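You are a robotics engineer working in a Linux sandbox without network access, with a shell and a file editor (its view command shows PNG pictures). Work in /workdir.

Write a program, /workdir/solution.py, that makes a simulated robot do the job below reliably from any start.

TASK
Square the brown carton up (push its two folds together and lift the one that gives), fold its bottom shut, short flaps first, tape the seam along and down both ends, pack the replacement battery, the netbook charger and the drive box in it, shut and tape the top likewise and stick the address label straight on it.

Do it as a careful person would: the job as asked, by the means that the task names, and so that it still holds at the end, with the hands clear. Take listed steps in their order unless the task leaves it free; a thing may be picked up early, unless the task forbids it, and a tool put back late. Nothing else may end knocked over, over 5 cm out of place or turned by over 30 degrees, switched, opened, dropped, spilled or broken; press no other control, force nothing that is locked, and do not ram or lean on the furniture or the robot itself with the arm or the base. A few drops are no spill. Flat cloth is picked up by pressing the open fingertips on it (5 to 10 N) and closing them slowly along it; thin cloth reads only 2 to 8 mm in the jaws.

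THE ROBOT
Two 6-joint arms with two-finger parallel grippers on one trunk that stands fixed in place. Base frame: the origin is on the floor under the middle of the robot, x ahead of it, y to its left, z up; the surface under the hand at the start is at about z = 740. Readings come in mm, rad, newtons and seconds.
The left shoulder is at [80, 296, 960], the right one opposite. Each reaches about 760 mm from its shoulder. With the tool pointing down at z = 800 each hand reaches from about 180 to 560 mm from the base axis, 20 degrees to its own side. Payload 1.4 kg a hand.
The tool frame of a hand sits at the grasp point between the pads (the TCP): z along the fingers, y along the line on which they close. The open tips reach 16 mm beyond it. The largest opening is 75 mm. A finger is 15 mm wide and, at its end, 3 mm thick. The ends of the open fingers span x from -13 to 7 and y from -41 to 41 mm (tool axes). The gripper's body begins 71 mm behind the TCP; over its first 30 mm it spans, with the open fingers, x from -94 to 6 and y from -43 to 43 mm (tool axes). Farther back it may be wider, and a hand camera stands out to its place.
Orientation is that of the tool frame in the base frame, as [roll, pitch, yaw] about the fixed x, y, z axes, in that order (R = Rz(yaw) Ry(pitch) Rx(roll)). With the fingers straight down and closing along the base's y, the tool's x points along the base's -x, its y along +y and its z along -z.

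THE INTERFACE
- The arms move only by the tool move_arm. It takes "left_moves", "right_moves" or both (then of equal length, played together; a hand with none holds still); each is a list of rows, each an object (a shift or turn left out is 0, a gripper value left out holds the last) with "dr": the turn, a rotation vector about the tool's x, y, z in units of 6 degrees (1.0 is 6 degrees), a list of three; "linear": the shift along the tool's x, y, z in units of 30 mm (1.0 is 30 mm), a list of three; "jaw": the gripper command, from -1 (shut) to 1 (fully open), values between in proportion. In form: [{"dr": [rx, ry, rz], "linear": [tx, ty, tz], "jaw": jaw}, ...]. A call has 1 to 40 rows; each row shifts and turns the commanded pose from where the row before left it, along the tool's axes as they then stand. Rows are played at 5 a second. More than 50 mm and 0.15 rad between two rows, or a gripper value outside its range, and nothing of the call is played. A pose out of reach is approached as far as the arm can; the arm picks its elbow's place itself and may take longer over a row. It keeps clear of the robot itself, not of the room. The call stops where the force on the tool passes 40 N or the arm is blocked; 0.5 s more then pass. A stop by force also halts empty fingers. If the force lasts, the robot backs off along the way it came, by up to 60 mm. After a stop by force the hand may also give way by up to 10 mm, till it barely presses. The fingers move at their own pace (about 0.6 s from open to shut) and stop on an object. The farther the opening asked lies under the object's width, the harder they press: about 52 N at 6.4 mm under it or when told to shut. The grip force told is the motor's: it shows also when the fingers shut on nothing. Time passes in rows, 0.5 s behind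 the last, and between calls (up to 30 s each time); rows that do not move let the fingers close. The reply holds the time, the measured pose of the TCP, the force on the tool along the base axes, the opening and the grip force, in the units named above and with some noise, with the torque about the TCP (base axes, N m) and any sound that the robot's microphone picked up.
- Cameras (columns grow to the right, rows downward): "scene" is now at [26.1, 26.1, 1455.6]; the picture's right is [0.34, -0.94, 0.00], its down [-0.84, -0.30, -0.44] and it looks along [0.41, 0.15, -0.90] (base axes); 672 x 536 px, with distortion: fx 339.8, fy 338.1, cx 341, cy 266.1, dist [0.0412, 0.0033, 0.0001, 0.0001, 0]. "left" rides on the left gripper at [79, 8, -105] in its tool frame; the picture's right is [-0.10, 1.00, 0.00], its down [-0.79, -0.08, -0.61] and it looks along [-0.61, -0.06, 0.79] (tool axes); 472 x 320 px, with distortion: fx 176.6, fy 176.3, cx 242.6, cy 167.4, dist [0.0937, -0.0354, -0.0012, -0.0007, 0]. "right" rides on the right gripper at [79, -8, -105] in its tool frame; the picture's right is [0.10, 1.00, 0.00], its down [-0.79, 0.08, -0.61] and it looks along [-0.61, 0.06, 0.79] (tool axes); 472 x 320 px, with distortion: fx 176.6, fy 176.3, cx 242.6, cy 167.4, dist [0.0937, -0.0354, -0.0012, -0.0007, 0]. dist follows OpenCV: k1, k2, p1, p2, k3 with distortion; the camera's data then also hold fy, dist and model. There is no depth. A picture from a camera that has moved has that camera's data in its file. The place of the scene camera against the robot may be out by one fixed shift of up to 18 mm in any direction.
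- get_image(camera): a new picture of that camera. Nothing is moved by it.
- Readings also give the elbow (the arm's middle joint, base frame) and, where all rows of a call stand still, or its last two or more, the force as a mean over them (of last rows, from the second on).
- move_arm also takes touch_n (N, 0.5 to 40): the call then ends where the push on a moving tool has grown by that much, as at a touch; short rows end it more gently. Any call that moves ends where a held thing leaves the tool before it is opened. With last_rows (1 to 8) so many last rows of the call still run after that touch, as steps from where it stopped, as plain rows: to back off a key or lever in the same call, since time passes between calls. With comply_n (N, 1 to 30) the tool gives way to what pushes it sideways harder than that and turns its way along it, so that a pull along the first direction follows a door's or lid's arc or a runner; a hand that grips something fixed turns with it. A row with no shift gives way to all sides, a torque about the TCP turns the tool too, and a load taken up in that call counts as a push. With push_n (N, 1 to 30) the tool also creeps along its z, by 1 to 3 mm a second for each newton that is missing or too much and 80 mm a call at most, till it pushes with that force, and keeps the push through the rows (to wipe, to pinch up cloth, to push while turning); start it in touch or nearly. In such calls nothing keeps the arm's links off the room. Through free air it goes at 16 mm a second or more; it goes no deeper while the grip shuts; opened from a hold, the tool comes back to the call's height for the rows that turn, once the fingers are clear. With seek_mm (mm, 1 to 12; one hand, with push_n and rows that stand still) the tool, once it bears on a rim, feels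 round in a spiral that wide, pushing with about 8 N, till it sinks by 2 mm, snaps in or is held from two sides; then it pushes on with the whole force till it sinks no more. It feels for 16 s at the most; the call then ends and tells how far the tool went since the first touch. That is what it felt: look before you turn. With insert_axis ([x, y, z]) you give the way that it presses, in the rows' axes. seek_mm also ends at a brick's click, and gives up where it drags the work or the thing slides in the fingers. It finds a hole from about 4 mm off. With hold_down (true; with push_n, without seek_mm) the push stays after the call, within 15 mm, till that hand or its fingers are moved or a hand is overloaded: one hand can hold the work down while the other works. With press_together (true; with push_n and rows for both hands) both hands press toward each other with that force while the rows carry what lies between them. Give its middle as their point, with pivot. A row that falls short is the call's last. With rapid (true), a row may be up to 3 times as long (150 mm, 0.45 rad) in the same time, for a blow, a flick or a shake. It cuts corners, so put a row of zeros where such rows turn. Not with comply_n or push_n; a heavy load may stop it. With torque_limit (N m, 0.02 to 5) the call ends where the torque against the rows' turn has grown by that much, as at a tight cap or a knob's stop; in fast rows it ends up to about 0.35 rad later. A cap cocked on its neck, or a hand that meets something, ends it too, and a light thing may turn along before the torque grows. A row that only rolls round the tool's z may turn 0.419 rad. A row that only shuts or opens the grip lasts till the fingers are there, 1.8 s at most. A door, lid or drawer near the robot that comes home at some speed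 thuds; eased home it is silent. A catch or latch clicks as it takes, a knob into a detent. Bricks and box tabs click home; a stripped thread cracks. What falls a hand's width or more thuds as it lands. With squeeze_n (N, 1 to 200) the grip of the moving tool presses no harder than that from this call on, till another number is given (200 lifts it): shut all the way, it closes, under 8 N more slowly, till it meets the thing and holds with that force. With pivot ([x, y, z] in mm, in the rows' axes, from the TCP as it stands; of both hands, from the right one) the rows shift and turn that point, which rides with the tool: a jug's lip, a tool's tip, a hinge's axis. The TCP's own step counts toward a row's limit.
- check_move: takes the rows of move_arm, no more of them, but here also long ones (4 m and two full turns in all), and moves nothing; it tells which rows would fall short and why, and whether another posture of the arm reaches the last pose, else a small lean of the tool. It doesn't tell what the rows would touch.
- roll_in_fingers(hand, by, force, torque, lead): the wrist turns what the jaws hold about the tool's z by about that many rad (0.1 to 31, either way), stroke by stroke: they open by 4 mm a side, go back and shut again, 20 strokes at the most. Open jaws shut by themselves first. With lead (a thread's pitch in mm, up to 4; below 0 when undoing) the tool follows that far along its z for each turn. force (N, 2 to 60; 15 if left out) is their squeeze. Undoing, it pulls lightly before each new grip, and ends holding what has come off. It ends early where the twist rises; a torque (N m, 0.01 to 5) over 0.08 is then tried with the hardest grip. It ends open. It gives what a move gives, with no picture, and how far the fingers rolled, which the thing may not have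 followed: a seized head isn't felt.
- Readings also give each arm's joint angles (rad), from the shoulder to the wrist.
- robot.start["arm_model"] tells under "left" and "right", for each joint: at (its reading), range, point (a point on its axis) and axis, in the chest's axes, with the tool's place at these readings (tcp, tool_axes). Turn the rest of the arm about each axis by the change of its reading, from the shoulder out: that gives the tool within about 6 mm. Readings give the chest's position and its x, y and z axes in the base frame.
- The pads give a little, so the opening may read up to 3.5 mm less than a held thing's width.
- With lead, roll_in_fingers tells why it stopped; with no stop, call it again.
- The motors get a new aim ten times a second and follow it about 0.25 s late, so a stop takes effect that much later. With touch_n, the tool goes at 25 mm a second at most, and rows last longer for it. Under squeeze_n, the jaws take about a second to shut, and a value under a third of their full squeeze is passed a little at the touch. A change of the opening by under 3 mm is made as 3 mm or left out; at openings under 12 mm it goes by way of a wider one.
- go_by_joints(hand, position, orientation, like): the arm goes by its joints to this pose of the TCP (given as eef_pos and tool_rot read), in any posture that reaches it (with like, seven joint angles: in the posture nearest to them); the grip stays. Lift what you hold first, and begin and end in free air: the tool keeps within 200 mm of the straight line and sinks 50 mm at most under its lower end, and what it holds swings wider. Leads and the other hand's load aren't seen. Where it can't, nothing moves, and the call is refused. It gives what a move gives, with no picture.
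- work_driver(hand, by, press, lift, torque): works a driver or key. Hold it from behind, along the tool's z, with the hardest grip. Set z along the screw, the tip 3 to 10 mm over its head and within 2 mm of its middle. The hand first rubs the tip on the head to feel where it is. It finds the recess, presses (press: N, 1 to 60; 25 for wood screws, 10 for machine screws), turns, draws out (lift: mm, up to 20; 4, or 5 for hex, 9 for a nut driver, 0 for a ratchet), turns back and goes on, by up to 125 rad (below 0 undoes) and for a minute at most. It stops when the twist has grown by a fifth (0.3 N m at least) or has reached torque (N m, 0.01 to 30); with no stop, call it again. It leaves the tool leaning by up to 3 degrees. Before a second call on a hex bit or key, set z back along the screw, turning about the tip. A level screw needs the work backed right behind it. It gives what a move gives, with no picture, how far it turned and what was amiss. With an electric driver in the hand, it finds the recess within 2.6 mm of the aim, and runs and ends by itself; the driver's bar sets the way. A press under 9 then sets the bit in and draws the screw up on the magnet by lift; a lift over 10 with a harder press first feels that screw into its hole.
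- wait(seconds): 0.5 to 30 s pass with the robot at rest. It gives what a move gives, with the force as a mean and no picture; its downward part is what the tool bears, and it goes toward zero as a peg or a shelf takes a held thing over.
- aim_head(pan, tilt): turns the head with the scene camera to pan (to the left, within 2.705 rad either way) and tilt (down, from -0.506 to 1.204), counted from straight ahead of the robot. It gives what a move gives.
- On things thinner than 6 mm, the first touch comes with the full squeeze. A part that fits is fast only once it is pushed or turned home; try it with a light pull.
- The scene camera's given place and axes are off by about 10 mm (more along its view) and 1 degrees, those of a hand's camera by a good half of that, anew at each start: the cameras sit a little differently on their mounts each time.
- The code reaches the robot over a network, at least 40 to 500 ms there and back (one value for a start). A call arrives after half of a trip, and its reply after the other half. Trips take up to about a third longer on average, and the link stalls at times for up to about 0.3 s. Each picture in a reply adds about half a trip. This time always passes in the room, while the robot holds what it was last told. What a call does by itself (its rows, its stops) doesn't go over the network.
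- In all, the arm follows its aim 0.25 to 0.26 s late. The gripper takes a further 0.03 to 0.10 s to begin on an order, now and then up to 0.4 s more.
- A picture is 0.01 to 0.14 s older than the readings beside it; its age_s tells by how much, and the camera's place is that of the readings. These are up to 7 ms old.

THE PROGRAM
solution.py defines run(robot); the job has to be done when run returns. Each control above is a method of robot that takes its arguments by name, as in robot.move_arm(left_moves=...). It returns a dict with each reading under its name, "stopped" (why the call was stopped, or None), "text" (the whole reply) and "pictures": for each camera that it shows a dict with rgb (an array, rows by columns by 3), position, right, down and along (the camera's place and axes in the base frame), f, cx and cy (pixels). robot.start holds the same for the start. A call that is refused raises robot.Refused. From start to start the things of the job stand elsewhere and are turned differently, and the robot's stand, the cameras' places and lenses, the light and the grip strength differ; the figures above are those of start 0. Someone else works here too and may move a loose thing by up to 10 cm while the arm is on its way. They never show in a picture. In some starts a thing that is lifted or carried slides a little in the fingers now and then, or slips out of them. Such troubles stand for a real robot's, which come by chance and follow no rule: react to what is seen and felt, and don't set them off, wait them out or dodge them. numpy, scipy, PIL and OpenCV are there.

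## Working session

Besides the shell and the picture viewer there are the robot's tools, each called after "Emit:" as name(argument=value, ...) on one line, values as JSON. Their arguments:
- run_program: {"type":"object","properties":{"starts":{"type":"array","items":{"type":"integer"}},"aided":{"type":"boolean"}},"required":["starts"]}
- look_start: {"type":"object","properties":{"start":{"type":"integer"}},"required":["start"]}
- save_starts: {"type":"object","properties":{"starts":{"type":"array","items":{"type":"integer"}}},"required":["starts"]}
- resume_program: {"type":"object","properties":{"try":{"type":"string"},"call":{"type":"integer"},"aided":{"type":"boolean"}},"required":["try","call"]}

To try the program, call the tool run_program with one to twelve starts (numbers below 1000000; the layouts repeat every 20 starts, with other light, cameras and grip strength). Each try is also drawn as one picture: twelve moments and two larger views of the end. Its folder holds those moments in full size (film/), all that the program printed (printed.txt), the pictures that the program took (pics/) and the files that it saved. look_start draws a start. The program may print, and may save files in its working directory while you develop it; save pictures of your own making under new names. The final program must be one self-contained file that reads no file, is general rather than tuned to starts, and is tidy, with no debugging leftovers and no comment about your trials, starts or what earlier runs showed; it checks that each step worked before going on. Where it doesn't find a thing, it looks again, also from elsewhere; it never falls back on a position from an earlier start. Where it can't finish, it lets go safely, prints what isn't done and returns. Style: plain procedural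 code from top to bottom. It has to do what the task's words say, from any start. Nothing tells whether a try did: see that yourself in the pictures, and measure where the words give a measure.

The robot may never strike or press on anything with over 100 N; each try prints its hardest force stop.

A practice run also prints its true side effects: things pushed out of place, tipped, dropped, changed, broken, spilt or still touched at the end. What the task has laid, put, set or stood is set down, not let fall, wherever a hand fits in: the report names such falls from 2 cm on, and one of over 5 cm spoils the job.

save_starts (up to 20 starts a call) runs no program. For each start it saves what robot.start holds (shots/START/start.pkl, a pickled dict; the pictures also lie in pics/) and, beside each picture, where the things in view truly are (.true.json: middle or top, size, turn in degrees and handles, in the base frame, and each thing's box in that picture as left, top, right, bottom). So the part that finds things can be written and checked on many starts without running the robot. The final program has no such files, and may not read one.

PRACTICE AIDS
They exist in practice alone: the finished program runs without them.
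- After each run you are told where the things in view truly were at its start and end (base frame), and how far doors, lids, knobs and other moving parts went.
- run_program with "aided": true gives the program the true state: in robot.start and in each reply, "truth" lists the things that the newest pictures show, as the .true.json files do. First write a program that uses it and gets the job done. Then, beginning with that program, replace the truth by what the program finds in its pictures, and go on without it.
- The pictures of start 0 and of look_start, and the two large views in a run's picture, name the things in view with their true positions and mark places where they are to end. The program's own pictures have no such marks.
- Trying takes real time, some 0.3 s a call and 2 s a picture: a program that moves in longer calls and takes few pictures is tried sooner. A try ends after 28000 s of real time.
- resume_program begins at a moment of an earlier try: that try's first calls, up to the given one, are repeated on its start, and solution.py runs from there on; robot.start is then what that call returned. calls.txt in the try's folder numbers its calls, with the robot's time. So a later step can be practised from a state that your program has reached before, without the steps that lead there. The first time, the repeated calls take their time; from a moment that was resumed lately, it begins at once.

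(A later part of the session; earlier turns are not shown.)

Emit:
run_program(starts=[78,83,88,90,92,91,80,81,84,85,86,87], aided=true)

```text
start 78: the program ran to its end; ended at 2927 s after 1443 calls; force stops 0; side effects: none; picture: runs/099_start78/film.png
truly, at the start (base frame, mm): brown carton middle [379.0, -128.0, 742.0], turned -85.0 degrees; replacement battery middle [358.0, 147.0, 749.0], turned 107.0 degrees; brown carton inside top [339.0, -132.0, 813.0], turned -85.0 degrees; netbook charger middle [515.0, 52.0, 754.0], turned -170.0 degrees; drive box middle [621.0, -40.0, 751.0], turned -24.0 degrees; address label middle [668.0, -279.0, 815.0], turned -112.0 degrees; brown carton left wall middle [375.0, -88.0, 748.0], turned to 2.0 degrees (shut 90.0, open 0.0); brown carton left bottom flap middle [298.0, -95.0, 748.0], turned to 0.0 degrees (shut 90.0, open 0.0); brown carton front bottom flap middle [298.0, -135.0, 742.0], turned to 0.0 degrees (shut 90.0, open 0.0); brown carton back bottom flap middle [310.0, -275.0, 751.0], turned to 0.0 degrees (shut 90.0, open 0.0); brown carton left top flap middle [453.0, -82.0, 748.0], turned to 0.0 degrees (shut 90.0, open 0.0); brown carton back wall middle [391.0, -268.0, 751.0], turned to 178.0 degrees (shut 90.0, open 0.0); brown carton front top flap middle [460.0, -121.0, 742.0], turned to 0.0 degrees (shut 90.0, open 0.0); brown carton back top flap middle [472.0, -261.0, 751.0], turned to 0.0 degrees (shut 90.0, open 0.0)
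truly, at the end (base frame, mm): brown carton middle [446.0, 156.0, 787.0], turned -13.0 degrees; address label middle [433.0, 60.0, 835.0], turned -104.0 degrees
truly, parts that move: brown carton left wall turns from 90 (shut) to 0 (open) degrees: 2 at the start, 2 to 135 on the way, 87.8 at the end; brown carton left bottom flap turns from 90 (shut) to 0 (open) degrees: 0 at the start, -0.6 to 150.8 on the way, 89.7 at the end; brown carton front bottom flap turns from 90 (shut) to 0 (open) degrees: 0 at the start, -4.6 to 90.4 on the way, 90 at the end; brown carton back bottom flap turns from 90 (shut) to 0 (open) degrees: 0 at the start, -9.3 to 90.4 on the way, 90 at the end; brown carton left top flap turns from 90 (shut) to 0 (open) degrees: 0 at the start, -6.1 to 146.8 on the way, 89.9 at the end; brown carton back wall turns from 90 (shut) to 0 (open) degrees: 178 at the start, 45 to 178 on the way, 92.2 at the end; brown carton front top flap turns from 90 (shut) to 0 (open) degrees: 0 at the start, -0.3 to 90.4 on the way, 90.2 at the end; brown carton back top flap turns from 90 (shut) to 0 (open) degrees: 0 at the start, -9.9 to 90.4 on the way, 90.2 at the end
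493 Trouble: the tape did not stick all the way
1124 Trouble: the tape did not stick all the way
1226 Trouble: the tape did not stick all the way
1443 The carton is done

start 83: the program ran to its end; ended at 2019 s after 1051 calls; force stops 0; side effects: none; picture: runs/099_start83/film.png
truly, at the start (base frame, mm): replacement battery middle [490.0, 289.0, 749.0], turned -27.0 degrees; brown carton inside top [380.0, -30.0, 813.0], turned -90.0 degrees; netbook charger middle [488.0, 151.0, 754.0], turned -9.0 degrees; drive box middle [614.0, 28.0, 751.0], turned 123.0 degrees; address label middle [650.0, -190.0, 815.0], turned -90.0 degrees; brown carton back bottom flap middle [339.0, -170.0, 751.0], turned to 0.0 degrees (shut 90.0, open 0.0); brown carton back wall middle [420.0, -170.0, 751.0], turned to 178.0 degrees (shut 90.0, open 0.0); brown carton left bottom flap middle [343.0, 10.0, 748.0], turned to 0.0 degrees (shut 90.0, open 0.0); brown carton back top flap middle [501.0, -170.0, 751.0], turned to 0.0 degrees (shut 90.0, open 0.0); brown carton front bottom flap middle [339.0, -30.0, 742.0], turned to 0.0 degrees (shut 90.0, open 0.0); brown carton left wall middle [420.0, 10.0, 748.0], turned to 2.0 degrees (shut 90.0, open 0.0); brown carton front top flap middle [501.0, -30.0, 742.0], turned to 0.0 degrees (shut 90.0, open 0.0); brown carton left top flap middle [497.0, 10.0, 748.0], turned to 0.0 degrees (shut 90.0, open 0.0); red tape gun middle [464.0, -406.0, 769.0], turned 10.0 degrees; label feeder middle [676.0, -190.0, 777.0], turned -90.0 degrees
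truly, at the end (base frame, mm): brown carton middle [408.0, 6.0, 787.0], turned 160.0 degrees; address label middle [422.0, 51.0, 835.0], turned -110.0 degrees; folded blue t-shirt middle [413.0, -730.0, 771.0], turned -89.0 degrees; folded grey t-shirt middle [405.0, -738.0, 750.0], turned -91.0 degrees
truly, parts that move: brown carton back bottom flap turns from 90 (shut) to 0 (open) degrees: 0 at the start, -10.3 to 90.3 on the way, 90 at the end; brown carton back wall turns from 90 (shut) to 0 (open) degrees: 178 at the start, 45 to 178 on the way, 92 at the end; brown carton left bottom flap turns from 90 (shut) to 0 (open) degrees: 0 at the start, 0 to 149.7 on the way, 89.7 at the end; brown carton back top flap turns from 90 (shut) to 0 (open) degrees: 0 at the start, -9.7 to 90.3 on the way, 90.2 at the end; brown carton front bottom flap turns from 90 (shut) to 0 (open) degrees: 0 at the start, -0.7 to 90.4 on the way, 90 at the end; brown carton left wall turns from 90 (shut) to 0 (open) degrees: 2 at the start, 2 to 135 on the way, 88 at the end; brown carton front top flap turns from 90 (shut) to 0 (open) degrees: 0 at the start, -0.5 to 90.4 on the way, 90.3 at the end; brown carton left top flap turns from 90 (shut) to 0 (open) degrees: 0 at the start, -1.6 to 146.8 on the way, 90 at the end
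1051 The carton is done

start 88: the program ran to its end; ended at 2621 s after 1206 calls; force stops 0; side effects: none; picture: runs/099_start88/film.png
truly, at the start (base frame, mm): replacement battery middle [404.0, 261.0, 749.0], turned 4.0 degrees; brown carton inside top [277.0, -1.0, 813.0], turned -113.0 degrees; netbook charger middle [545.0, 170.0, 754.0], turned 39.0 degrees; drive box middle [316.0, 173.0, 751.0], turned -10.0 degrees; address label middle [574.0, -155.0, 815.0], turned -109.0 degrees; brown carton front bottom flap middle [239.0, 15.0, 742.0], turned to 0.0 degrees (shut 90.0, open 0.0); brown carton left wall middle [329.0, 20.0, 748.0], turned to 2.0 degrees (shut 90.0, open 0.0); brown carton back wall middle [258.0, -145.0, 751.0], turned to 178.0 degrees (shut 90.0, open 0.0); brown carton left bottom flap middle [258.0, 51.0, 748.0], turned to 0.0 degrees (shut 90.0, open 0.0); brown carton back bottom flap middle [183.0, -113.0, 751.0], turned to 0.0 degrees (shut 90.0, open 0.0); brown carton front top flap middle [388.0, -49.0, 742.0], turned to 0.0 degrees (shut 90.0, open 0.0); brown carton left top flap middle [400.0, -11.0, 748.0], turned to 0.0 degrees (shut 90.0, open 0.0); brown carton back top flap middle [332.0, -178.0, 751.0], turned to 0.0 degrees (shut 90.0, open 0.0); label feeder middle [599.0, -163.0, 777.0], turned -109.0 degrees; red tape gun middle [395.0, -389.0, 769.0], turned 19.0 degrees
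truly, at the end (base frame, mm): brown carton middle [415.0, -5.0, 787.0], turned 160.0 degrees; address label middle [428.0, 44.0, 835.0], turned -110.0 degrees; folded blue t-shirt middle [313.0, -680.0, 771.0], turned -89.0 degrees; folded grey t-shirt middle [305.0, -688.0, 750.0], turned -91.0 degrees
truly, parts that move: brown carton front bottom flap turns from 90 (shut) to 0 (open) degrees: 0 at the start, -2.4 to 90.4 on the way, 90 at the end; brown carton left wall turns from 90 (shut) to 0 (open) degrees: 2 at the start, 2 to 135 on the way, 87.9 at the end; brown carton back wall turns from 90 (shut) to 0 (open) degrees: 178 at the start, 45 to 178 on the way, 92.1 at the end; brown carton left bottom flap turns from 90 (shut) to 0 (open) degrees: 0 at the start, -2.5 to 149.1 on the way, 89.7 at the end; brown carton back bottom flap turns from 90 (shut) to 0 (open) degrees: 0 at the start, -12 to 90.3 on the way, 90 at the end; brown carton front top flap turns from 90 (shut) to 0 (open) degrees: 0 at the start, -1.5 to 90.3 on the way, 90.2 at the end; brown carton left top flap turns from 90 (shut) to 0 (open) degrees: 0 at the start, -1.5 to 146.7 on the way, 90 at the end; brown carton back top flap turns from 90 (shut) to 0 (open) degrees: 0 at the start, -8.6 to 90.4 on the way, 90.2 at the end
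498 Trouble: the tape did not stick all the way
560 Trouble: the tape gun ran off its way
1206 The carton is done

start 90: the program ran to its end; ended at 753 s after 293 calls; force stops 0; side effects: none; picture: runs/099_start90/film.png
truly, at the start (base frame, mm): brown carton middle [390.0, 67.0, 742.0], turned -78.0 degrees; replacement battery middle [450.0, 335.0, 749.0], turned -80.0 degrees; brown carton inside top [352.0, 58.0, 813.0], turned -78.0 degrees; netbook charger middle [314.0, 295.0, 754.0], turned 126.0 degrees; drive box middle [581.0, 272.0, 751.0], turned -164.0 degrees; address label middle [601.0, -11.0, 815.0], turned -78.0 degrees; brown carton left bottom flap middle [306.0, 89.0, 748.0], turned to 0.0 degrees (shut 90.0, open 0.0); brown carton left wall middle [382.0, 106.0, 748.0], turned to 2.0 degrees (shut 90.0, open 0.0); brown carton left top flap middle [457.0, 123.0, 748.0], turned to 0.0 degrees (shut 90.0, open 0.0); brown carton front bottom flap middle [311.0, 49.0, 742.0], turned to 0.0 degrees (shut 90.0, open 0.0); folded blue t-shirt middle [413.0, -630.0, 771.0], turned -89.0 degrees; brown carton front top flap middle [470.0, 84.0, 742.0], turned to 0.0 degrees (shut 90.0, open 0.0); red tape gun middle [541.0, -311.0, 769.0], turned -10.0 degrees; brown carton right bottom flap middle [353.0, -126.0, 744.0], turned to -0.0 degrees (shut 90.0, open 0.0); folded grey t-shirt middle [405.0, -638.0, 750.0], turned -91.0 degrees; brown carton back bottom flap middle [341.0, -87.0, 751.0], turned to 0.0 degrees (shut 90.0, open 0.0)
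truly, at the end (base frame, mm): brown carton middle [391.0, 45.0, 742.0], turned -82.0 degrees; replacement battery middle [450.0, 404.0, 749.0], turned -35.0 degrees; brown carton inside top [352.0, 39.0, 813.0], turned -82.0 degrees; netbook charger middle [301.0, 381.0, 754.0], turned 141.0 degrees; drive box middle [581.0, 272.0, 751.0], turned -164.0 degrees; address label middle [601.0, -11.0, 815.0], turned -78.0 degrees; folded blue t-shirt middle [413.0, -630.0, 771.0], turned -89.0 degrees; folded grey t-shirt middle [405.0, -638.0, 750.0], turned -91.0 degrees
truly, parts that move: brown carton left bottom flap turns from 90 (shut) to 0 (open) degrees: 0 at the start, -0.1 to 0 on the way, -0.1 at the end; brown carton left wall turns from 90 (shut) to 0 (open) degrees: 2 at the start, 2 to 104.8 on the way, 84.3 at the end; brown carton left top flap turns from 90 (shut) to 0 (open) degrees: 0 at the start, 0 to 1.4 on the way, 1.3 at the end; brown carton front bottom flap turns from 90 (shut) to 0 (open) degrees: 0 at the start, 0 to 0.7 on the way, 0.7 at the end; brown carton front top flap turns from 90 (shut) to 0 (open) degrees: 0 at the start, 0 to 0.3 on the way, 0.3 at the end; brown carton right bottom flap turns from 90 (shut) to 0 (open) degrees: -0 at the start, -0.1 to -0 on the way, -0.1 at the end; brown carton back bottom flap turns from 90 (shut) to 0 (open) degrees: 0 at the start, 0 to 0.1 on the way, 0.1 at the end; brown carton right wall turns from 90 (shut) to 0 (open) degrees: 2 at the start, 2 to 104.8 on the way, 84.3 at the end
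79 Trouble: the battery slipped out of the hand
285 Trouble: the carton is not to be seen
289 Trouble: the carton is not to be seen
293 Trouble: the carton is not to be seen
293 Not done 2 square the carton up

start 92: the program ran to its end; ended at 2447 s after 1197 calls; force stops 0; side effects: none; picture: runs/099_start92/film.png
truly, at the start (base frame, mm): brown carton middle [286.0, 38.0, 742.0], turned -103.0 degrees; replacement battery middle [292.0, 344.0, 749.0], turned 177.0 degrees; brown carton inside top [248.0, 46.0, 813.0], turned -103.0 degrees; netbook charger middle [341.0, 240.0, 754.0], turned -108.0 degrees; drive box middle [503.0, 83.0, 751.0], turned 93.0 degrees; address label middle [524.0, -120.0, 815.0], turned -107.0 degrees; brown carton back wall middle [256.0, -99.0, 751.0], turned to 178.0 degrees (shut 90.0, open 0.0); brown carton back bottom flap middle [176.0, -81.0, 751.0], turned to 0.0 degrees (shut 90.0, open 0.0); brown carton back top flap middle [335.0, -117.0, 751.0], turned to 0.0 degrees (shut 90.0, open 0.0); brown carton left bottom flap middle [220.0, 94.0, 748.0], turned to 0.0 degrees (shut 90.0, open 0.0); brown carton left wall middle [295.0, 77.0, 748.0], turned to 2.0 degrees (shut 90.0, open 0.0); brown carton front bottom flap middle [207.0, 55.0, 742.0], turned to 0.0 degrees (shut 90.0, open 0.0); brown carton front top flap middle [366.0, 20.0, 742.0], turned to 0.0 degrees (shut 90.0, open 0.0); brown carton left top flap middle [371.0, 60.0, 748.0], turned to 0.0 degrees (shut 90.0, open 0.0); label feeder middle [549.0, -128.0, 777.0], turned -107.0 degrees; red tape gun middle [364.0, -343.0, 769.0], turned -2.0 degrees
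truly, at the end (base frame, mm): address label middle [419.0, 93.0, 835.0], turned -101.0 degrees; folded blue t-shirt middle [313.0, -630.0, 771.0], turned -89.0 degrees; folded grey t-shirt middle [305.0, -638.0, 750.0], turned -91.0 degrees
truly, parts that move: brown carton back wall turns from 90 (shut) to 0 (open) degrees: 178 at the start, 45 to 178 on the way, 92 at the end; brown carton back bottom flap turns from 90 (shut) to 0 (open) degrees: 0 at the start, -12 to 90.3 on the way, 90 at the end; brown carton back top flap turns from 90 (shut) to 0 (open) degrees: 0 at the start, -6.7 to 90.3 on the way, 90.3 at the end; brown carton left bottom flap turns from 90 (shut) to 0 (open) degrees: 0 at the start, -4.1 to 149.7 on the way, 89.7 at the end; brown carton left wall turns from 90 (shut) to 0 (open) degrees: 2 at the start, 2 to 135 on the way, 88 at the end; brown carton front bottom flap turns from 90 (shut) to 0 (open) degrees: 0 at the start, -1.2 to 90.4 on the way, 90 at the end; brown carton front top flap turns from 90 (shut) to 0 (open) degrees: 0 at the start, -1.2 to 90.4 on the way, 90.2 at the end; brown carton left top flap turns from 90 (shut) to 0 (open) degrees: 0 at the start, -2.8 to 146.8 on the way, 89.9 at the end
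505 Trouble: the tape did not stick all the way
834 Trouble: the drive box is out of reach
1197 The carton is done

start 91: the program ran to its end; ended at 1481 s after 707 calls; force stops 0; side effects: none; picture: runs/099_start91/film.png
truly, at the start (base frame, mm): brown carton middle [479.0, -156.0, 742.0], turned -94.0 degrees; replacement battery middle [404.0, 262.0, 749.0], turned -84.0 degrees; brown carton inside top [440.0, -153.0, 813.0], turned -94.0 degrees; netbook charger middle [456.0, 55.0, 754.0], turned -30.0 degrees; drive box middle [546.0, 187.0, 751.0], turned 164.0 degrees; address label middle [663.0, -297.0, 815.0], turned -96.0 degrees; brown carton front bottom flap middle [398.0, -150.0, 742.0], turned to 0.0 degrees (shut 90.0, open 0.0); brown carton left bottom flap middle [404.0, -111.0, 748.0], turned to 0.0 degrees (shut 90.0, open 0.0); brown carton back bottom flap middle [389.0, -290.0, 751.0], turned to 0.0 degrees (shut 90.0, open 0.0); brown carton left wall middle [482.0, -116.0, 748.0], turned to 2.0 degrees (shut 90.0, open 0.0); brown carton back wall middle [470.0, -295.0, 751.0], turned to 178.0 degrees (shut 90.0, open 0.0); brown carton left top flap middle [559.0, -120.0, 748.0], turned to 0.0 degrees (shut 90.0, open 0.0); brown carton front top flap middle [560.0, -161.0, 742.0], turned to 0.0 degrees (shut 90.0, open 0.0); brown carton back top flap middle [551.0, -300.0, 751.0], turned to 0.0 degrees (shut 90.0, open 0.0)
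truly, at the end (base frame, mm): brown carton middle [431.0, -23.0, 856.0], turned -2.0 degrees; replacement battery middle [601.0, 185.0, 749.0], turned -84.0 degrees; brown carton inside top [434.0, 48.0, 896.0], turned -2.0 degrees; netbook charger middle [298.0, -222.0, 754.0], turned -91.0 degrees; drive box middle [499.0, 208.0, 751.0], turned 89.0 degrees; address label middle [663.0, -297.0, 815.0], turned -96.0 degrees
truly, parts that move: brown carton front bottom flap turns from 90 (shut) to 0 (open) degrees: 0 at the start, -0.9 to 90.4 on the way, 90.3 at the end; brown carton left bottom flap turns from 90 (shut) to 0 (open) degrees: 0 at the start, 0 to 150.2 on the way, 90 at the end; brown carton back bottom flap turns from 90 (shut) to 0 (open) degrees: 0 at the start, -8.2 to 90.4 on the way, 90.3 at the end; brown carton left wall turns from 90 (shut) to 0 (open) degrees: 2 at the start, 2 to 135 on the way, 87.4 at the end; brown carton back wall turns from 90 (shut) to 0 (open) degrees: 178 at the start, 45 to 178 on the way, 92.6 at the end; brown carton left top flap turns from 90 (shut) to 0 (open) degrees: 0 at the start, 0 to 3 on the way, 1.2 at the end; brown carton front top flap turns from 90 (shut) to 0 (open) degrees: 0 at the start, -0.9 to 2.5 on the way, 1.3 at the end; brown carton back top flap turns from 90 (shut) to 0 (open) degrees: 0 at the start, 0 to 2.5 on the way, 1.6 at the end
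510 Trouble: the tape did not stick all the way
598 Trouble: the tape did not stick all the way
692 Trouble: the tape did not stick all the way
707 Not done 7 tape the bottom

start 80: the program ran to its end; ended at 1082 s after 524 calls; force stops 0; side effects: none; picture: runs/099_start80/film.png
truly, at the start (base frame, mm): brown carton middle [264.0, 34.0, 742.0], turned -82.0 degrees; replacement battery middle [210.0, 329.0, 749.0], turned 90.0 degrees; brown carton inside top [225.0, 28.0, 813.0], turned -82.0 degrees; netbook charger middle [510.0, 138.0, 754.0], turned -58.0 degrees; drive box middle [352.0, 397.0, 751.0], turned 164.0 degrees; address label middle [607.0, -85.0, 815.0], turned -101.0 degrees; brown carton back wall middle [284.0, -105.0, 751.0], turned to 178.0 degrees (shut 90.0, open 0.0); brown carton left wall middle [259.0, 74.0, 748.0], turned to 2.0 degrees (shut 90.0, open 0.0); brown carton front top flap middle [345.0, 45.0, 742.0], turned to 0.0 degrees (shut 90.0, open 0.0); brown carton back top flap middle [364.0, -93.0, 751.0], turned to 0.0 degrees (shut 90.0, open 0.0); brown carton front bottom flap middle [184.0, 22.0, 742.0], turned to 0.0 degrees (shut 90.0, open 0.0); brown carton back bottom flap middle [203.0, -116.0, 751.0], turned to 0.0 degrees (shut 90.0, open 0.0); brown carton left top flap middle [335.0, 84.0, 748.0], turned to 0.0 degrees (shut 90.0, open 0.0); brown carton left bottom flap middle [182.0, 63.0, 748.0], turned to 0.0 degrees (shut 90.0, open 0.0); red tape gun middle [401.0, -272.0, 769.0], turned 11.0 degrees; label feeder middle [633.0, -90.0, 777.0], turned -101.0 degrees
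truly, at the end (base frame, mm): brown carton middle [408.0, 5.0, 856.0], turned -12.0 degrees; replacement battery middle [210.0, 329.0, 749.0], turned 90.0 degrees; brown carton inside top [423.0, 75.0, 896.0], turned -12.0 degrees; netbook charger middle [365.0, 429.0, 754.0], turned -13.0 degrees; drive box middle [340.0, 334.0, 751.0], turned 163.0 degrees; address label middle [607.0, -85.0, 815.0], turned -100.0 degrees; folded blue t-shirt middle [313.0, -630.0, 771.0], turned -89.0 degrees; folded grey t-shirt middle [305.0, -638.0, 750.0], turned -91.0 degrees
truly, parts that move: brown carton back wall turns from 90 (shut) to 0 (open) degrees: 178 at the start, 45 to 178 on the way, 92.7 at the end; brown carton left wall turns from 90 (shut) to 0 (open) degrees: 2 at the start, 2 to 135 on the way, 87.3 at the end; brown carton front top flap turns from 90 (shut) to 0 (open) degrees: 0 at the start, -1.1 to 4.5 on the way, 0.5 at the end; brown carton back top flap turns from 90 (shut) to 0 (open) degrees: 0 at the start, -0.1 to 2.1 on the way, 1.5 at the end; brown carton front bottom flap turns from 90 (shut) to 0 (open) degrees: 0 at the start, -1.1 to 90.3 on the way, 90.2 at the end; brown carton back bottom flap turns from 90 (shut) to 0 (open) degrees: 0 at the start, -12.3 to 90.4 on the way, 90.3 at the end; brown carton left top flap turns from 90 (shut) to 0 (open) degrees: 0 at the start, 0 to 3.1 on the way, 1.2 at the end; brown carton left bottom flap turns from 90 (shut) to 0 (open) degrees: 0 at the start, -0.6 to 149.9 on the way, 90 at the end
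476 Trouble: the tape did not stick all the way
491 Trouble: the right arm finds no free way
524 Trouble: the tape gun could not be gripped
524 Not done 7 tape the bottom

start 81: the program ran to its end; ended at 1262 s after 633 calls; force stops 0; side effects: none; picture: runs/099_start81/film.png
truly, at the start (base frame, mm): brown carton middle [499.0, 41.0, 742.0], turned -82.0 degrees; replacement battery middle [592.0, 375.0, 749.0], turned 123.0 degrees; brown carton inside top [459.0, 36.0, 813.0], turned -82.0 degrees; netbook charger middle [398.0, 332.0, 754.0], turned -49.0 degrees; drive box middle [472.0, 218.0, 751.0], turned -6.0 degrees; address label middle [715.0, -131.0, 815.0], turned -69.0 degrees; brown carton front bottom flap middle [418.0, 31.0, 742.0], turned to 0.0 degrees (shut 90.0, open 0.0); brown carton back bottom flap middle [437.0, -108.0, 751.0], turned to 0.0 degrees (shut 90.0, open 0.0); brown carton left bottom flap middle [417.0, 71.0, 748.0], turned to 0.0 degrees (shut 90.0, open 0.0); brown carton left wall middle [493.0, 81.0, 748.0], turned to 2.0 degrees (shut 90.0, open 0.0); brown carton back wall middle [517.0, -97.0, 751.0], turned to 178.0 degrees (shut 90.0, open 0.0); brown carton left top flap middle [570.0, 91.0, 748.0], turned to 0.0 degrees (shut 90.0, open 0.0); brown carton front top flap middle [579.0, 52.0, 742.0], turned to 0.0 degrees (shut 90.0, open 0.0); brown carton back top flap middle [598.0, -87.0, 751.0], turned to 0.0 degrees (shut 90.0, open 0.0); carton leaflet middle [791.0, 201.0, 873.0], turned -86.0 degrees
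truly, at the end (base frame, mm): brown carton middle [441.0, 11.0, 856.0], turned 10.0 degrees; replacement battery middle [592.0, 375.0, 749.0], turned 123.0 degrees; brown carton inside top [429.0, 82.0, 896.0], turned 10.0 degrees; netbook charger middle [400.0, 379.0, 754.0], turned -35.0 degrees; drive box middle [500.0, 356.0, 751.0], turned -66.0 degrees; address label middle [715.0, -131.0, 815.0], turned -69.0 degrees; folded blue t-shirt middle [463.0, -630.0, 771.0], turned -89.0 degrees; folded grey t-shirt middle [455.0, -638.0, 750.0], turned -91.0 degrees
truly, parts that move: brown carton front bottom flap turns from 90 (shut) to 0 (open) degrees: 0 at the start, -1.5 to 90.4 on the way, 90.3 at the end; brown carton back bottom flap turns from 90 (shut) to 0 (open) degrees: 0 at the start, -11.5 to 90.3 on the way, 90.3 at the end; brown carton left bottom flap turns from 90 (shut) to 0 (open) degrees: 0 at the start, -0.2 to 148.5 on the way, 90 at the end; brown carton left wall turns from 90 (shut) to 0 (open) degrees: 2 at the start, 2 to 135 on the way, 87.3 at the end; brown carton back wall turns from 90 (shut) to 0 (open) degrees: 178 at the start, 45 to 178 on the way, 92.7 at the end; brown carton left top flap turns from 90 (shut) to 0 (open) degrees: 0 at the start, 0 to 3.1 on the way, 1.1 at the end; brown carton front top flap turns from 90 (shut) to 0 (open) degrees: 0 at the start, -0.3 to 4.6 on the way, 1.3 at the end; brown carton back top flap turns from 90 (shut) to 0 (open) degrees: 0 at the start, -0.3 to 3.3 on the way, 1.7 at the end
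498 Trouble: the tape did not stick all the way
524 Trouble: the gun slipped out of the hand
616 Trouble: the tape did not stick all the way
633 Not done 7 tape the bottom

start 84: the program ran to its end; ended at 2404 s after 1032 calls; force stops 0; side effects: none; picture: runs/099_start84/film.png
truly, at the start (base frame, mm): brown carton middle [258.0, -77.0, 742.0], turned -65.0 degrees; replacement battery middle [287.0, 257.0, 749.0], turned -142.0 degrees; brown carton inside top [222.0, -94.0, 813.0], turned -65.0 degrees; netbook charger middle [301.0, 116.0, 754.0], turned -121.0 degrees; drive box middle [479.0, 121.0, 751.0], turned -20.0 degrees; address label middle [578.0, -246.0, 815.0], turned -94.0 degrees; brown carton left top flap middle [311.0, -7.0, 748.0], turned to 0.0 degrees (shut 90.0, open 0.0); brown carton front top flap middle [331.0, -42.0, 742.0], turned to 0.0 degrees (shut 90.0, open 0.0); brown carton left wall middle [241.0, -40.0, 748.0], turned to 2.0 degrees (shut 90.0, open 0.0); brown carton back wall middle [318.0, -203.0, 751.0], turned to 178.0 degrees (shut 90.0, open 0.0); brown carton back top flap middle [391.0, -168.0, 751.0], turned to 0.0 degrees (shut 90.0, open 0.0); brown carton back bottom flap middle [244.0, -238.0, 751.0], turned to 0.0 degrees (shut 90.0, open 0.0); brown carton front bottom flap middle [184.0, -111.0, 742.0], turned to 0.0 degrees (shut 90.0, open 0.0); brown carton left bottom flap middle [171.0, -74.0, 748.0], turned to 0.0 degrees (shut 90.0, open 0.0); label feeder middle [604.0, -248.0, 777.0], turned -94.0 degrees; carton leaflet middle [709.0, 70.0, 873.0], turned -90.0 degrees
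truly, at the end (base frame, mm): brown carton middle [411.0, -17.0, 787.0], turned 162.0 degrees; address label middle [426.0, 38.0, 835.0], turned -106.0 degrees; folded blue t-shirt middle [313.0, -780.0, 771.0], turned -89.0 degrees; red tape gun middle [435.0, -470.0, 769.0], turned -2.0 degrees; folded grey t-shirt middle [305.0, -788.0, 750.0], turned -91.0 degrees
truly, parts that move: brown carton left top flap turns from 90 (shut) to 0 (open) degrees: 0 at the start, -3 to 146.8 on the way, 89.9 at the end; brown carton front top flap turns from 90 (shut) to 0 (open) degrees: 0 at the start, -0.5 to 90.3 on the way, 90.2 at the end; brown carton left wall turns from 90 (shut) to 0 (open) degrees: 2 at the start, 2 to 135 on the way, 87.9 at the end; brown carton back wall turns from 90 (shut) to 0 (open) degrees: 178 at the start, 45 to 178 on the way, 92.1 at the end; brown carton back top flap turns from 90 (shut) to 0 (open) degrees: 0 at the start, -7.2 to 90.4 on the way, 90.2 at the end; brown carton back bottom flap turns from 90 (shut) to 0 (open) degrees: 0 at the start, -9.9 to 90.4 on the way, 90 at the end; brown carton front bottom flap turns from 90 (shut) to 0 (open) degrees: 0 at the start, -1.2 to 90.3 on the way, 90 at the end; brown carton left bottom flap turns from 90 (shut) to 0 (open) degrees: 0 at the start, -0.6 to 149.7 on the way, 89.7 at the end
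1032 The carton is done

start 85: the program ran to its end; ended at 1405 s after 621 calls; force stops 0; side effects: none; picture: runs/099_start85/film.png
truly, at the start (base frame, mm): replacement battery middle [387.0, 358.0, 749.0], turned 150.0 degrees; brown carton inside top [351.0, 4.0, 813.0], turned -105.0 degrees; netbook charger middle [255.0, 175.0, 754.0], turned 107.0 degrees; drive box middle [561.0, 193.0, 751.0], turned 71.0 degrees; address label middle [544.0, -154.0, 815.0], turned -105.0 degrees; brown carton back bottom flap middle [274.0, -120.0, 751.0], turned to 0.0 degrees (shut 90.0, open 0.0); brown carton back wall middle [353.0, -141.0, 751.0], turned to 178.0 degrees (shut 90.0, open 0.0); brown carton front bottom flap middle [311.0, 15.0, 742.0], turned to 0.0 degrees (shut 90.0, open 0.0); brown carton left bottom flap middle [325.0, 53.0, 748.0], turned to 0.0 degrees (shut 90.0, open 0.0); brown carton back top flap middle [431.0, -163.0, 751.0], turned to 0.0 degrees (shut 90.0, open 0.0); brown carton left wall middle [400.0, 32.0, 748.0], turned to 2.0 degrees (shut 90.0, open 0.0); brown carton front top flap middle [468.0, -28.0, 742.0], turned to 0.0 degrees (shut 90.0, open 0.0); brown carton left top flap middle [475.0, 12.0, 748.0], turned to 0.0 degrees (shut 90.0, open 0.0); label feeder middle [569.0, -160.0, 777.0], turned -105.0 degrees
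truly, at the end (base frame, mm): brown carton middle [463.0, -75.0, 856.0], turned 7.0 degrees; replacement battery middle [387.0, 358.0, 749.0], turned 150.0 degrees; brown carton inside top [455.0, -4.0, 896.0], turned 7.0 degrees; netbook charger middle [582.0, 327.0, 754.0], turned 78.0 degrees; drive box middle [561.0, 193.0, 751.0], turned 71.0 degrees; address label middle [544.0, -154.0, 815.0], turned -105.0 degrees; folded blue t-shirt middle [363.0, -730.0, 771.0], turned -89.0 degrees; folded grey t-shirt middle [355.0, -738.0, 750.0], turned -91.0 degrees
truly, parts that move: brown carton back bottom flap turns from 90 (shut) to 0 (open) degrees: 0 at the start, -11.4 to 90.4 on the way, 90.3 at the end; brown carton back wall turns from 90 (shut) to 0 (open) degrees: 178 at the start, 45 to 178 on the way, 92.7 at the end; brown carton front bottom flap turns from 90 (shut) to 0 (open) degrees: 0 at the start, -4.2 to 90.4 on the way, 90.3 at the end; brown carton left bottom flap turns from 90 (shut) to 0 (open) degrees: 0 at the start, -1.5 to 149.3 on the way, 90 at the end; brown carton back top flap turns from 90 (shut) to 0 (open) degrees: 0 at the start, -0.4 to 4.3 on the way, -0.4 at the end; brown carton left wall turns from 90 (shut) to 0 (open) degrees: 2 at the start, 2 to 135 on the way, 87.3 at the end; brown carton front top flap turns from 90 (shut) to 0 (open) degrees: 0 at the start, -1.4 to 2.6 on the way, 2.6 at the end; brown carton left top flap turns from 90 (shut) to 0 (open) degrees: 0 at the start, 0 to 1.7 on the way, 1.1 at the end
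434 Trouble: the tape did not stick all the way
524 Trouble: the tape did not stick all the way
605 Trouble: the tape gun ran off its way
621 Not done 7 tape the bottom

start 86: the program ran to its end; ended at 2185 s after 1108 calls; force stops 0; side effects: none; picture: runs/099_start86/film.png
truly, at the start (base frame, mm): brown carton middle [403.0, -139.0, 742.0], turned -86.0 degrees; replacement battery middle [514.0, 214.0, 749.0], turned -147.0 degrees; brown carton inside top [364.0, -142.0, 813.0], turned -86.0 degrees; netbook charger middle [635.0, -60.0, 754.0], turned -18.0 degrees; drive box middle [589.0, 70.0, 751.0], turned 74.0 degrees; address label middle [612.0, -298.0, 815.0], turned -111.0 degrees; brown carton back bottom flap middle [333.0, -285.0, 751.0], turned to 0.0 degrees (shut 90.0, open 0.0); brown carton front bottom flap middle [322.0, -146.0, 742.0], turned to 0.0 degrees (shut 90.0, open 0.0); brown carton back wall middle [414.0, -279.0, 751.0], turned to 178.0 degrees (shut 90.0, open 0.0); brown carton left bottom flap middle [323.0, -105.0, 748.0], turned to 0.0 degrees (shut 90.0, open 0.0); brown carton left wall middle [400.0, -99.0, 748.0], turned to 2.0 degrees (shut 90.0, open 0.0); brown carton back top flap middle [495.0, -272.0, 751.0], turned to 0.0 degrees (shut 90.0, open 0.0); brown carton front top flap middle [484.0, -133.0, 742.0], turned to 0.0 degrees (shut 90.0, open 0.0); brown carton left top flap middle [477.0, -93.0, 748.0], turned to 0.0 degrees (shut 90.0, open 0.0); label feeder middle [636.0, -308.0, 777.0], turned -111.0 degrees; red tape gun middle [488.0, -522.0, 769.0], turned 16.0 degrees
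truly, at the end (base frame, mm): brown carton middle [448.0, 151.0, 787.0], turned -15.0 degrees; address label middle [431.0, 53.0, 835.0], turned -105.0 degrees
truly, parts that move: brown carton back bottom flap turns from 90 (shut) to 0 (open) degrees: 0 at the start, -10.6 to 90.3 on the way, 90 at the end; brown carton front bottom flap turns from 90 (shut) to 0 (open) degrees: 0 at the start, -1.5 to 90.4 on the way, 90 at the end; brown carton back wall turns from 90 (shut) to 0 (open) degrees: 178 at the start, 45 to 178 on the way, 91.9 at the end; brown carton left bottom flap turns from 90 (shut) to 0 (open) degrees: 0 at the start, 0 to 150.6 on the way, 89.7 at the end; brown carton left wall turns from 90 (shut) to 0 (open) degrees: 2 at the start, 2 to 135 on the way, 88.1 at the end; brown carton back top flap turns from 90 (shut) to 0 (open) degrees: 0 at the start, -10.7 to 90.3 on the way, 90.3 at the end; brown carton front top flap turns from 90 (shut) to 0 (open) degrees: 0 at the start, -0.6 to 90.4 on the way, 90.2 at the end; brown carton left top flap turns from 90 (shut) to 0 (open) degrees: 0 at the start, -8.6 to 146.8 on the way, 90 at the end
672 Trouble: the charger slipped out of the hand
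1108 The carton is done

start 87: the program ran to its end; ended at 1372 s after 626 calls; force stops 0; side effects: none; picture: runs/099_start87/film.png
truly, at the start (base frame, mm): brown carton middle [362.0, -119.0, 742.0], turned -90.0 degrees; replacement battery middle [343.0, 239.0, 749.0], turned -1.0 degrees; brown carton inside top [323.0, -119.0, 813.0], turned -90.0 degrees; netbook charger middle [376.0, 96.0, 754.0], turned -121.0 degrees; drive box middle [497.0, 57.0, 751.0], turned 52.0 degrees; address label middle [672.0, -232.0, 815.0], turned -109.0 degrees; brown carton back wall middle [362.0, -259.0, 751.0], turned to 178.0 degrees (shut 90.0, open 0.0); brown carton back bottom flap middle [280.0, -259.0, 751.0], turned to 0.0 degrees (shut 90.0, open 0.0); brown carton left wall middle [363.0, -79.0, 748.0], turned to 2.0 degrees (shut 90.0, open 0.0); brown carton front bottom flap middle [281.0, -119.0, 742.0], turned to 0.0 degrees (shut 90.0, open 0.0); brown carton back top flap middle [443.0, -260.0, 751.0], turned to 0.0 degrees (shut 90.0, open 0.0); brown carton left bottom flap middle [285.0, -79.0, 748.0], turned to 0.0 degrees (shut 90.0, open 0.0); brown carton front top flap middle [444.0, -120.0, 742.0], turned to 0.0 degrees (shut 90.0, open 0.0); brown carton left top flap middle [440.0, -80.0, 748.0], turned to 0.0 degrees (shut 90.0, open 0.0); red tape gun middle [493.0, -474.0, 769.0], turned 17.0 degrees; label feeder middle [696.0, -241.0, 777.0], turned -109.0 degrees
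truly, at the end (base frame, mm): brown carton middle [462.0, -129.0, 856.0], turned 2.0 degrees; replacement battery middle [516.0, 232.0, 749.0], turned -61.0 degrees; brown carton inside top [459.0, -57.0, 896.0], turned 2.0 degrees; netbook charger middle [269.0, 258.0, 754.0], turned -90.0 degrees; drive box middle [370.0, 232.0, 751.0], turned 82.0 degrees; address label middle [672.0, -232.0, 815.0], turned -109.0 degrees; folded blue t-shirt middle [363.0, -780.0, 771.0], turned -89.0 degrees; folded grey t-shirt middle [355.0, -788.0, 750.0], turned -91.0 degrees
truly, parts that move: brown carton back wall turns from 90 (shut) to 0 (open) degrees: 178 at the start, 45 to 178 on the way, 92.7 at the end; brown carton back bottom flap turns from 90 (shut) to 0 (open) degrees: 0 at the start, -9.2 to 90.4 on the way, 90.3 at the end; brown carton left wall turns from 90 (shut) to 0 (open) degrees: 2 at the start, 2 to 135 on the way, 87.3 at the end; brown carton front bottom flap turns from 90 (shut) to 0 (open) degrees: 0 at the start, 0 to 90.4 on the way, 90.3 at the end; brown carton back top flap turns from 90 (shut) to 0 (open) degrees: 0 at the start, -0.9 to 5.3 on the way, 1.3 at the end; brown carton left bottom flap turns from 90 (shut) to 0 (open) degrees: 0 at the start, 0 to 149.6 on the way, 90 at the end; brown carton front top flap turns from 90 (shut) to 0 (open) degrees: 0 at the start, -0.5 to 2.8 on the way, 2.8 at the end; brown carton left top flap turns from 90 (shut) to 0 (open) degrees: 0 at the start, 0 to 1.6 on the way, 1.2 at the end
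495 Trouble: the tape did not stick all the way
584 Trouble: the tape did not stick all the way
613 Trouble: the right arm finds no free way
626 Not done 7 tape the bottom
```

```bash
cd /workdir; for s in 78 80 81 83 84 85 86 87 88 91 92; do echo $s $(grep -h "^rips" runs/099_start$s/log.txt | cut -c6-); done; awk '/===== 7/,/^rips/' runs/099_start85/log.txt | grep -v "^   fit" | cut -c1-120 | tail -52 | tr -s ' ' | tr '\n' '|' | sed 's/| (/\n(/g'
```

```text
78 [ 2. 10. 1.] [ 2. 12. 2.] [2. 0. 4.] [2. 0. 4.] [2. 9. 4.]
80 [2. 9. 1.]
81 [ 2. 10. 1.] [ 2. 10. 1.]
83 [ 3. 11. 2.] [2. 7. 4.]
84 [ 2. 10. 3.] [3. 8. 3.]
85 [2. 8. 1.] [2. 9. 1.]
86 [ 2. 11. 3.] [ 2. 10. 3.]
87 [2. 9. 0.] [ 2. 10. 1.]
88 [2. 9. 1.] [ 2. 11. 2.] [2. 8. 3.]
91 [ 2. 11. 1.] [2. 9. 1.] [2. 9. 1.]
92 [2. 9. 1.] [ 2. 11. 3.] [ 2. 11. 3.]
 at r p [ 454.3 -467.5 768.8] err [-0.6 1.1 -0.2] [-0. 0. -0.1] felt [-0.2 0. 0.2] F [ 1. -1. 2.] w 49.7|take gun right 22.0| l p [361.8 72.3 923.3] err [2.8 0.6 5.4] [-0.1 -0.8 -0.1] felt [ 2.1 -1. -18.2] F [-2. 0. 18.] w 31.7|29.999999999999993 [ 88. -0. 177.9]|#382 held c [436. 38. 856.] -17.0 n [ 0 0 -100] lw:87| in hand gun ('right', 'left', 'scene') [0.9 0.3 0.8] [-2.4 -0.4 1.1 -0.3 0.4 -0.2]| centre [ 598.8 -1.8 1077.2] true [593.0, -8.0, 1078.0] z [-29.3 -95.6 -1.3] roller [588.6 3.3 928. ] {'yaw': | r p [ 572.9 7.6 1042.7] err [ 0.8 -1. -9.3] [-0.4 1.5 -0.2] felt [-0. -0. 0.] F [-2. -2. -5.] w 22.0| r p [ 571.5 7.8 1051. ] err [-0.7 -0.8 -1. ] [-0.1 0.4 0. ] felt [ 0. 0.1 -0.1] F [-1. 0. -5.] w 22.0
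(-134, -36) [-2. -2. 2.] [0. 0. 0.]
(-126, -36) [ 2. -1. -1.] [1. 1. 0.]| [397] heard: rip
(-125, -36) [-2. 1. -1.] [6. 0. 1.]
(-125, -26) [-0. 2. 1.] [ 6. -1. 1.]| [399] heard: rip
(-125, -13) [ 1. -1. 3.] [ 5. -1. 0.]
(-126, -11) [-6. -6. 11.] [ 0. 0. -0.]
(-126, 18) [ 4. 4. -7.] [ 0. -0. -0.]
(-102, 19) [-2. -1. 0.] [ 0. 0. -0.]
(-97, 13) [ 1. 1. -2.] [ 0. 0. -1.]| [404] heard: rip
(-95, 12) [ 0. -1. 1.] [ 1. 0. -6.]
(-85, 12) [-7. -1. 3.] [ 1. 0. -11.]| [410] heard: rip
(-55, 12) [-4. 0. 3.] [ 2. 0. -11.]| [411] heard: rip
(-20, 12) [-1. 0. 3.] [ 2. 1. -11.]| [412] heard: rip, rip
(20, 12) [ 2. -1. 4.] [ 1. 0. -11.]| l p [516.6 90.8 919.7] err [ 3.1 -1.5 5.4] [-0.2 -1.3 0.1] felt [ -4.2 1. -12.7] F [ 7. -1. 12.] w 0.0|50.00000000000001 [-53. -64.6 174.3]| [418] heard: rip
(60, 12) [ 2. -0. 4.] [ 1. -0. -12.]| [419] heard: rip
(85, 12) [1. 2. 3.] [ 1. -1. -11.]| [420] heard: rip
(98, 12) [6. 1. 1.] [-0. -1. -7.]
(100, 13) [ 4. 2. -3.] [-2. -2. -2.]
(112, 17) [ 1. -2. 4.] [-1. -1. -2.]
(130, 12) [-0. -2. 5.] [-1. -1. -2.]
(129, -14) [ 1. -2. 3.] [-2. -2. -3.]
(125, -17) [ 2. -2. 0.] [-3. -2. -2.]| [426] heard: rip
(125, -19) [-8. 5. 0.] [-8. -2. -2.]
(125, -32) [-4. 3. -5.] [-7. -1. -2.]
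(125, -44) [-2. 1. -3.] [-8. -2. -2.]| [429] heard: snap
(126, -42) [-4. 5. -6.] [-1. -1. -0.]
(127, -40) [ 2. 1. -5.] [-1. -0. 0.]
(135, -40) [ 1. -5. 7.] [-1. -2. -2.]
(160, -35) [-1. -2. 1.] [-0. -0. -0.]|rips [2. 8. 1.]|
```

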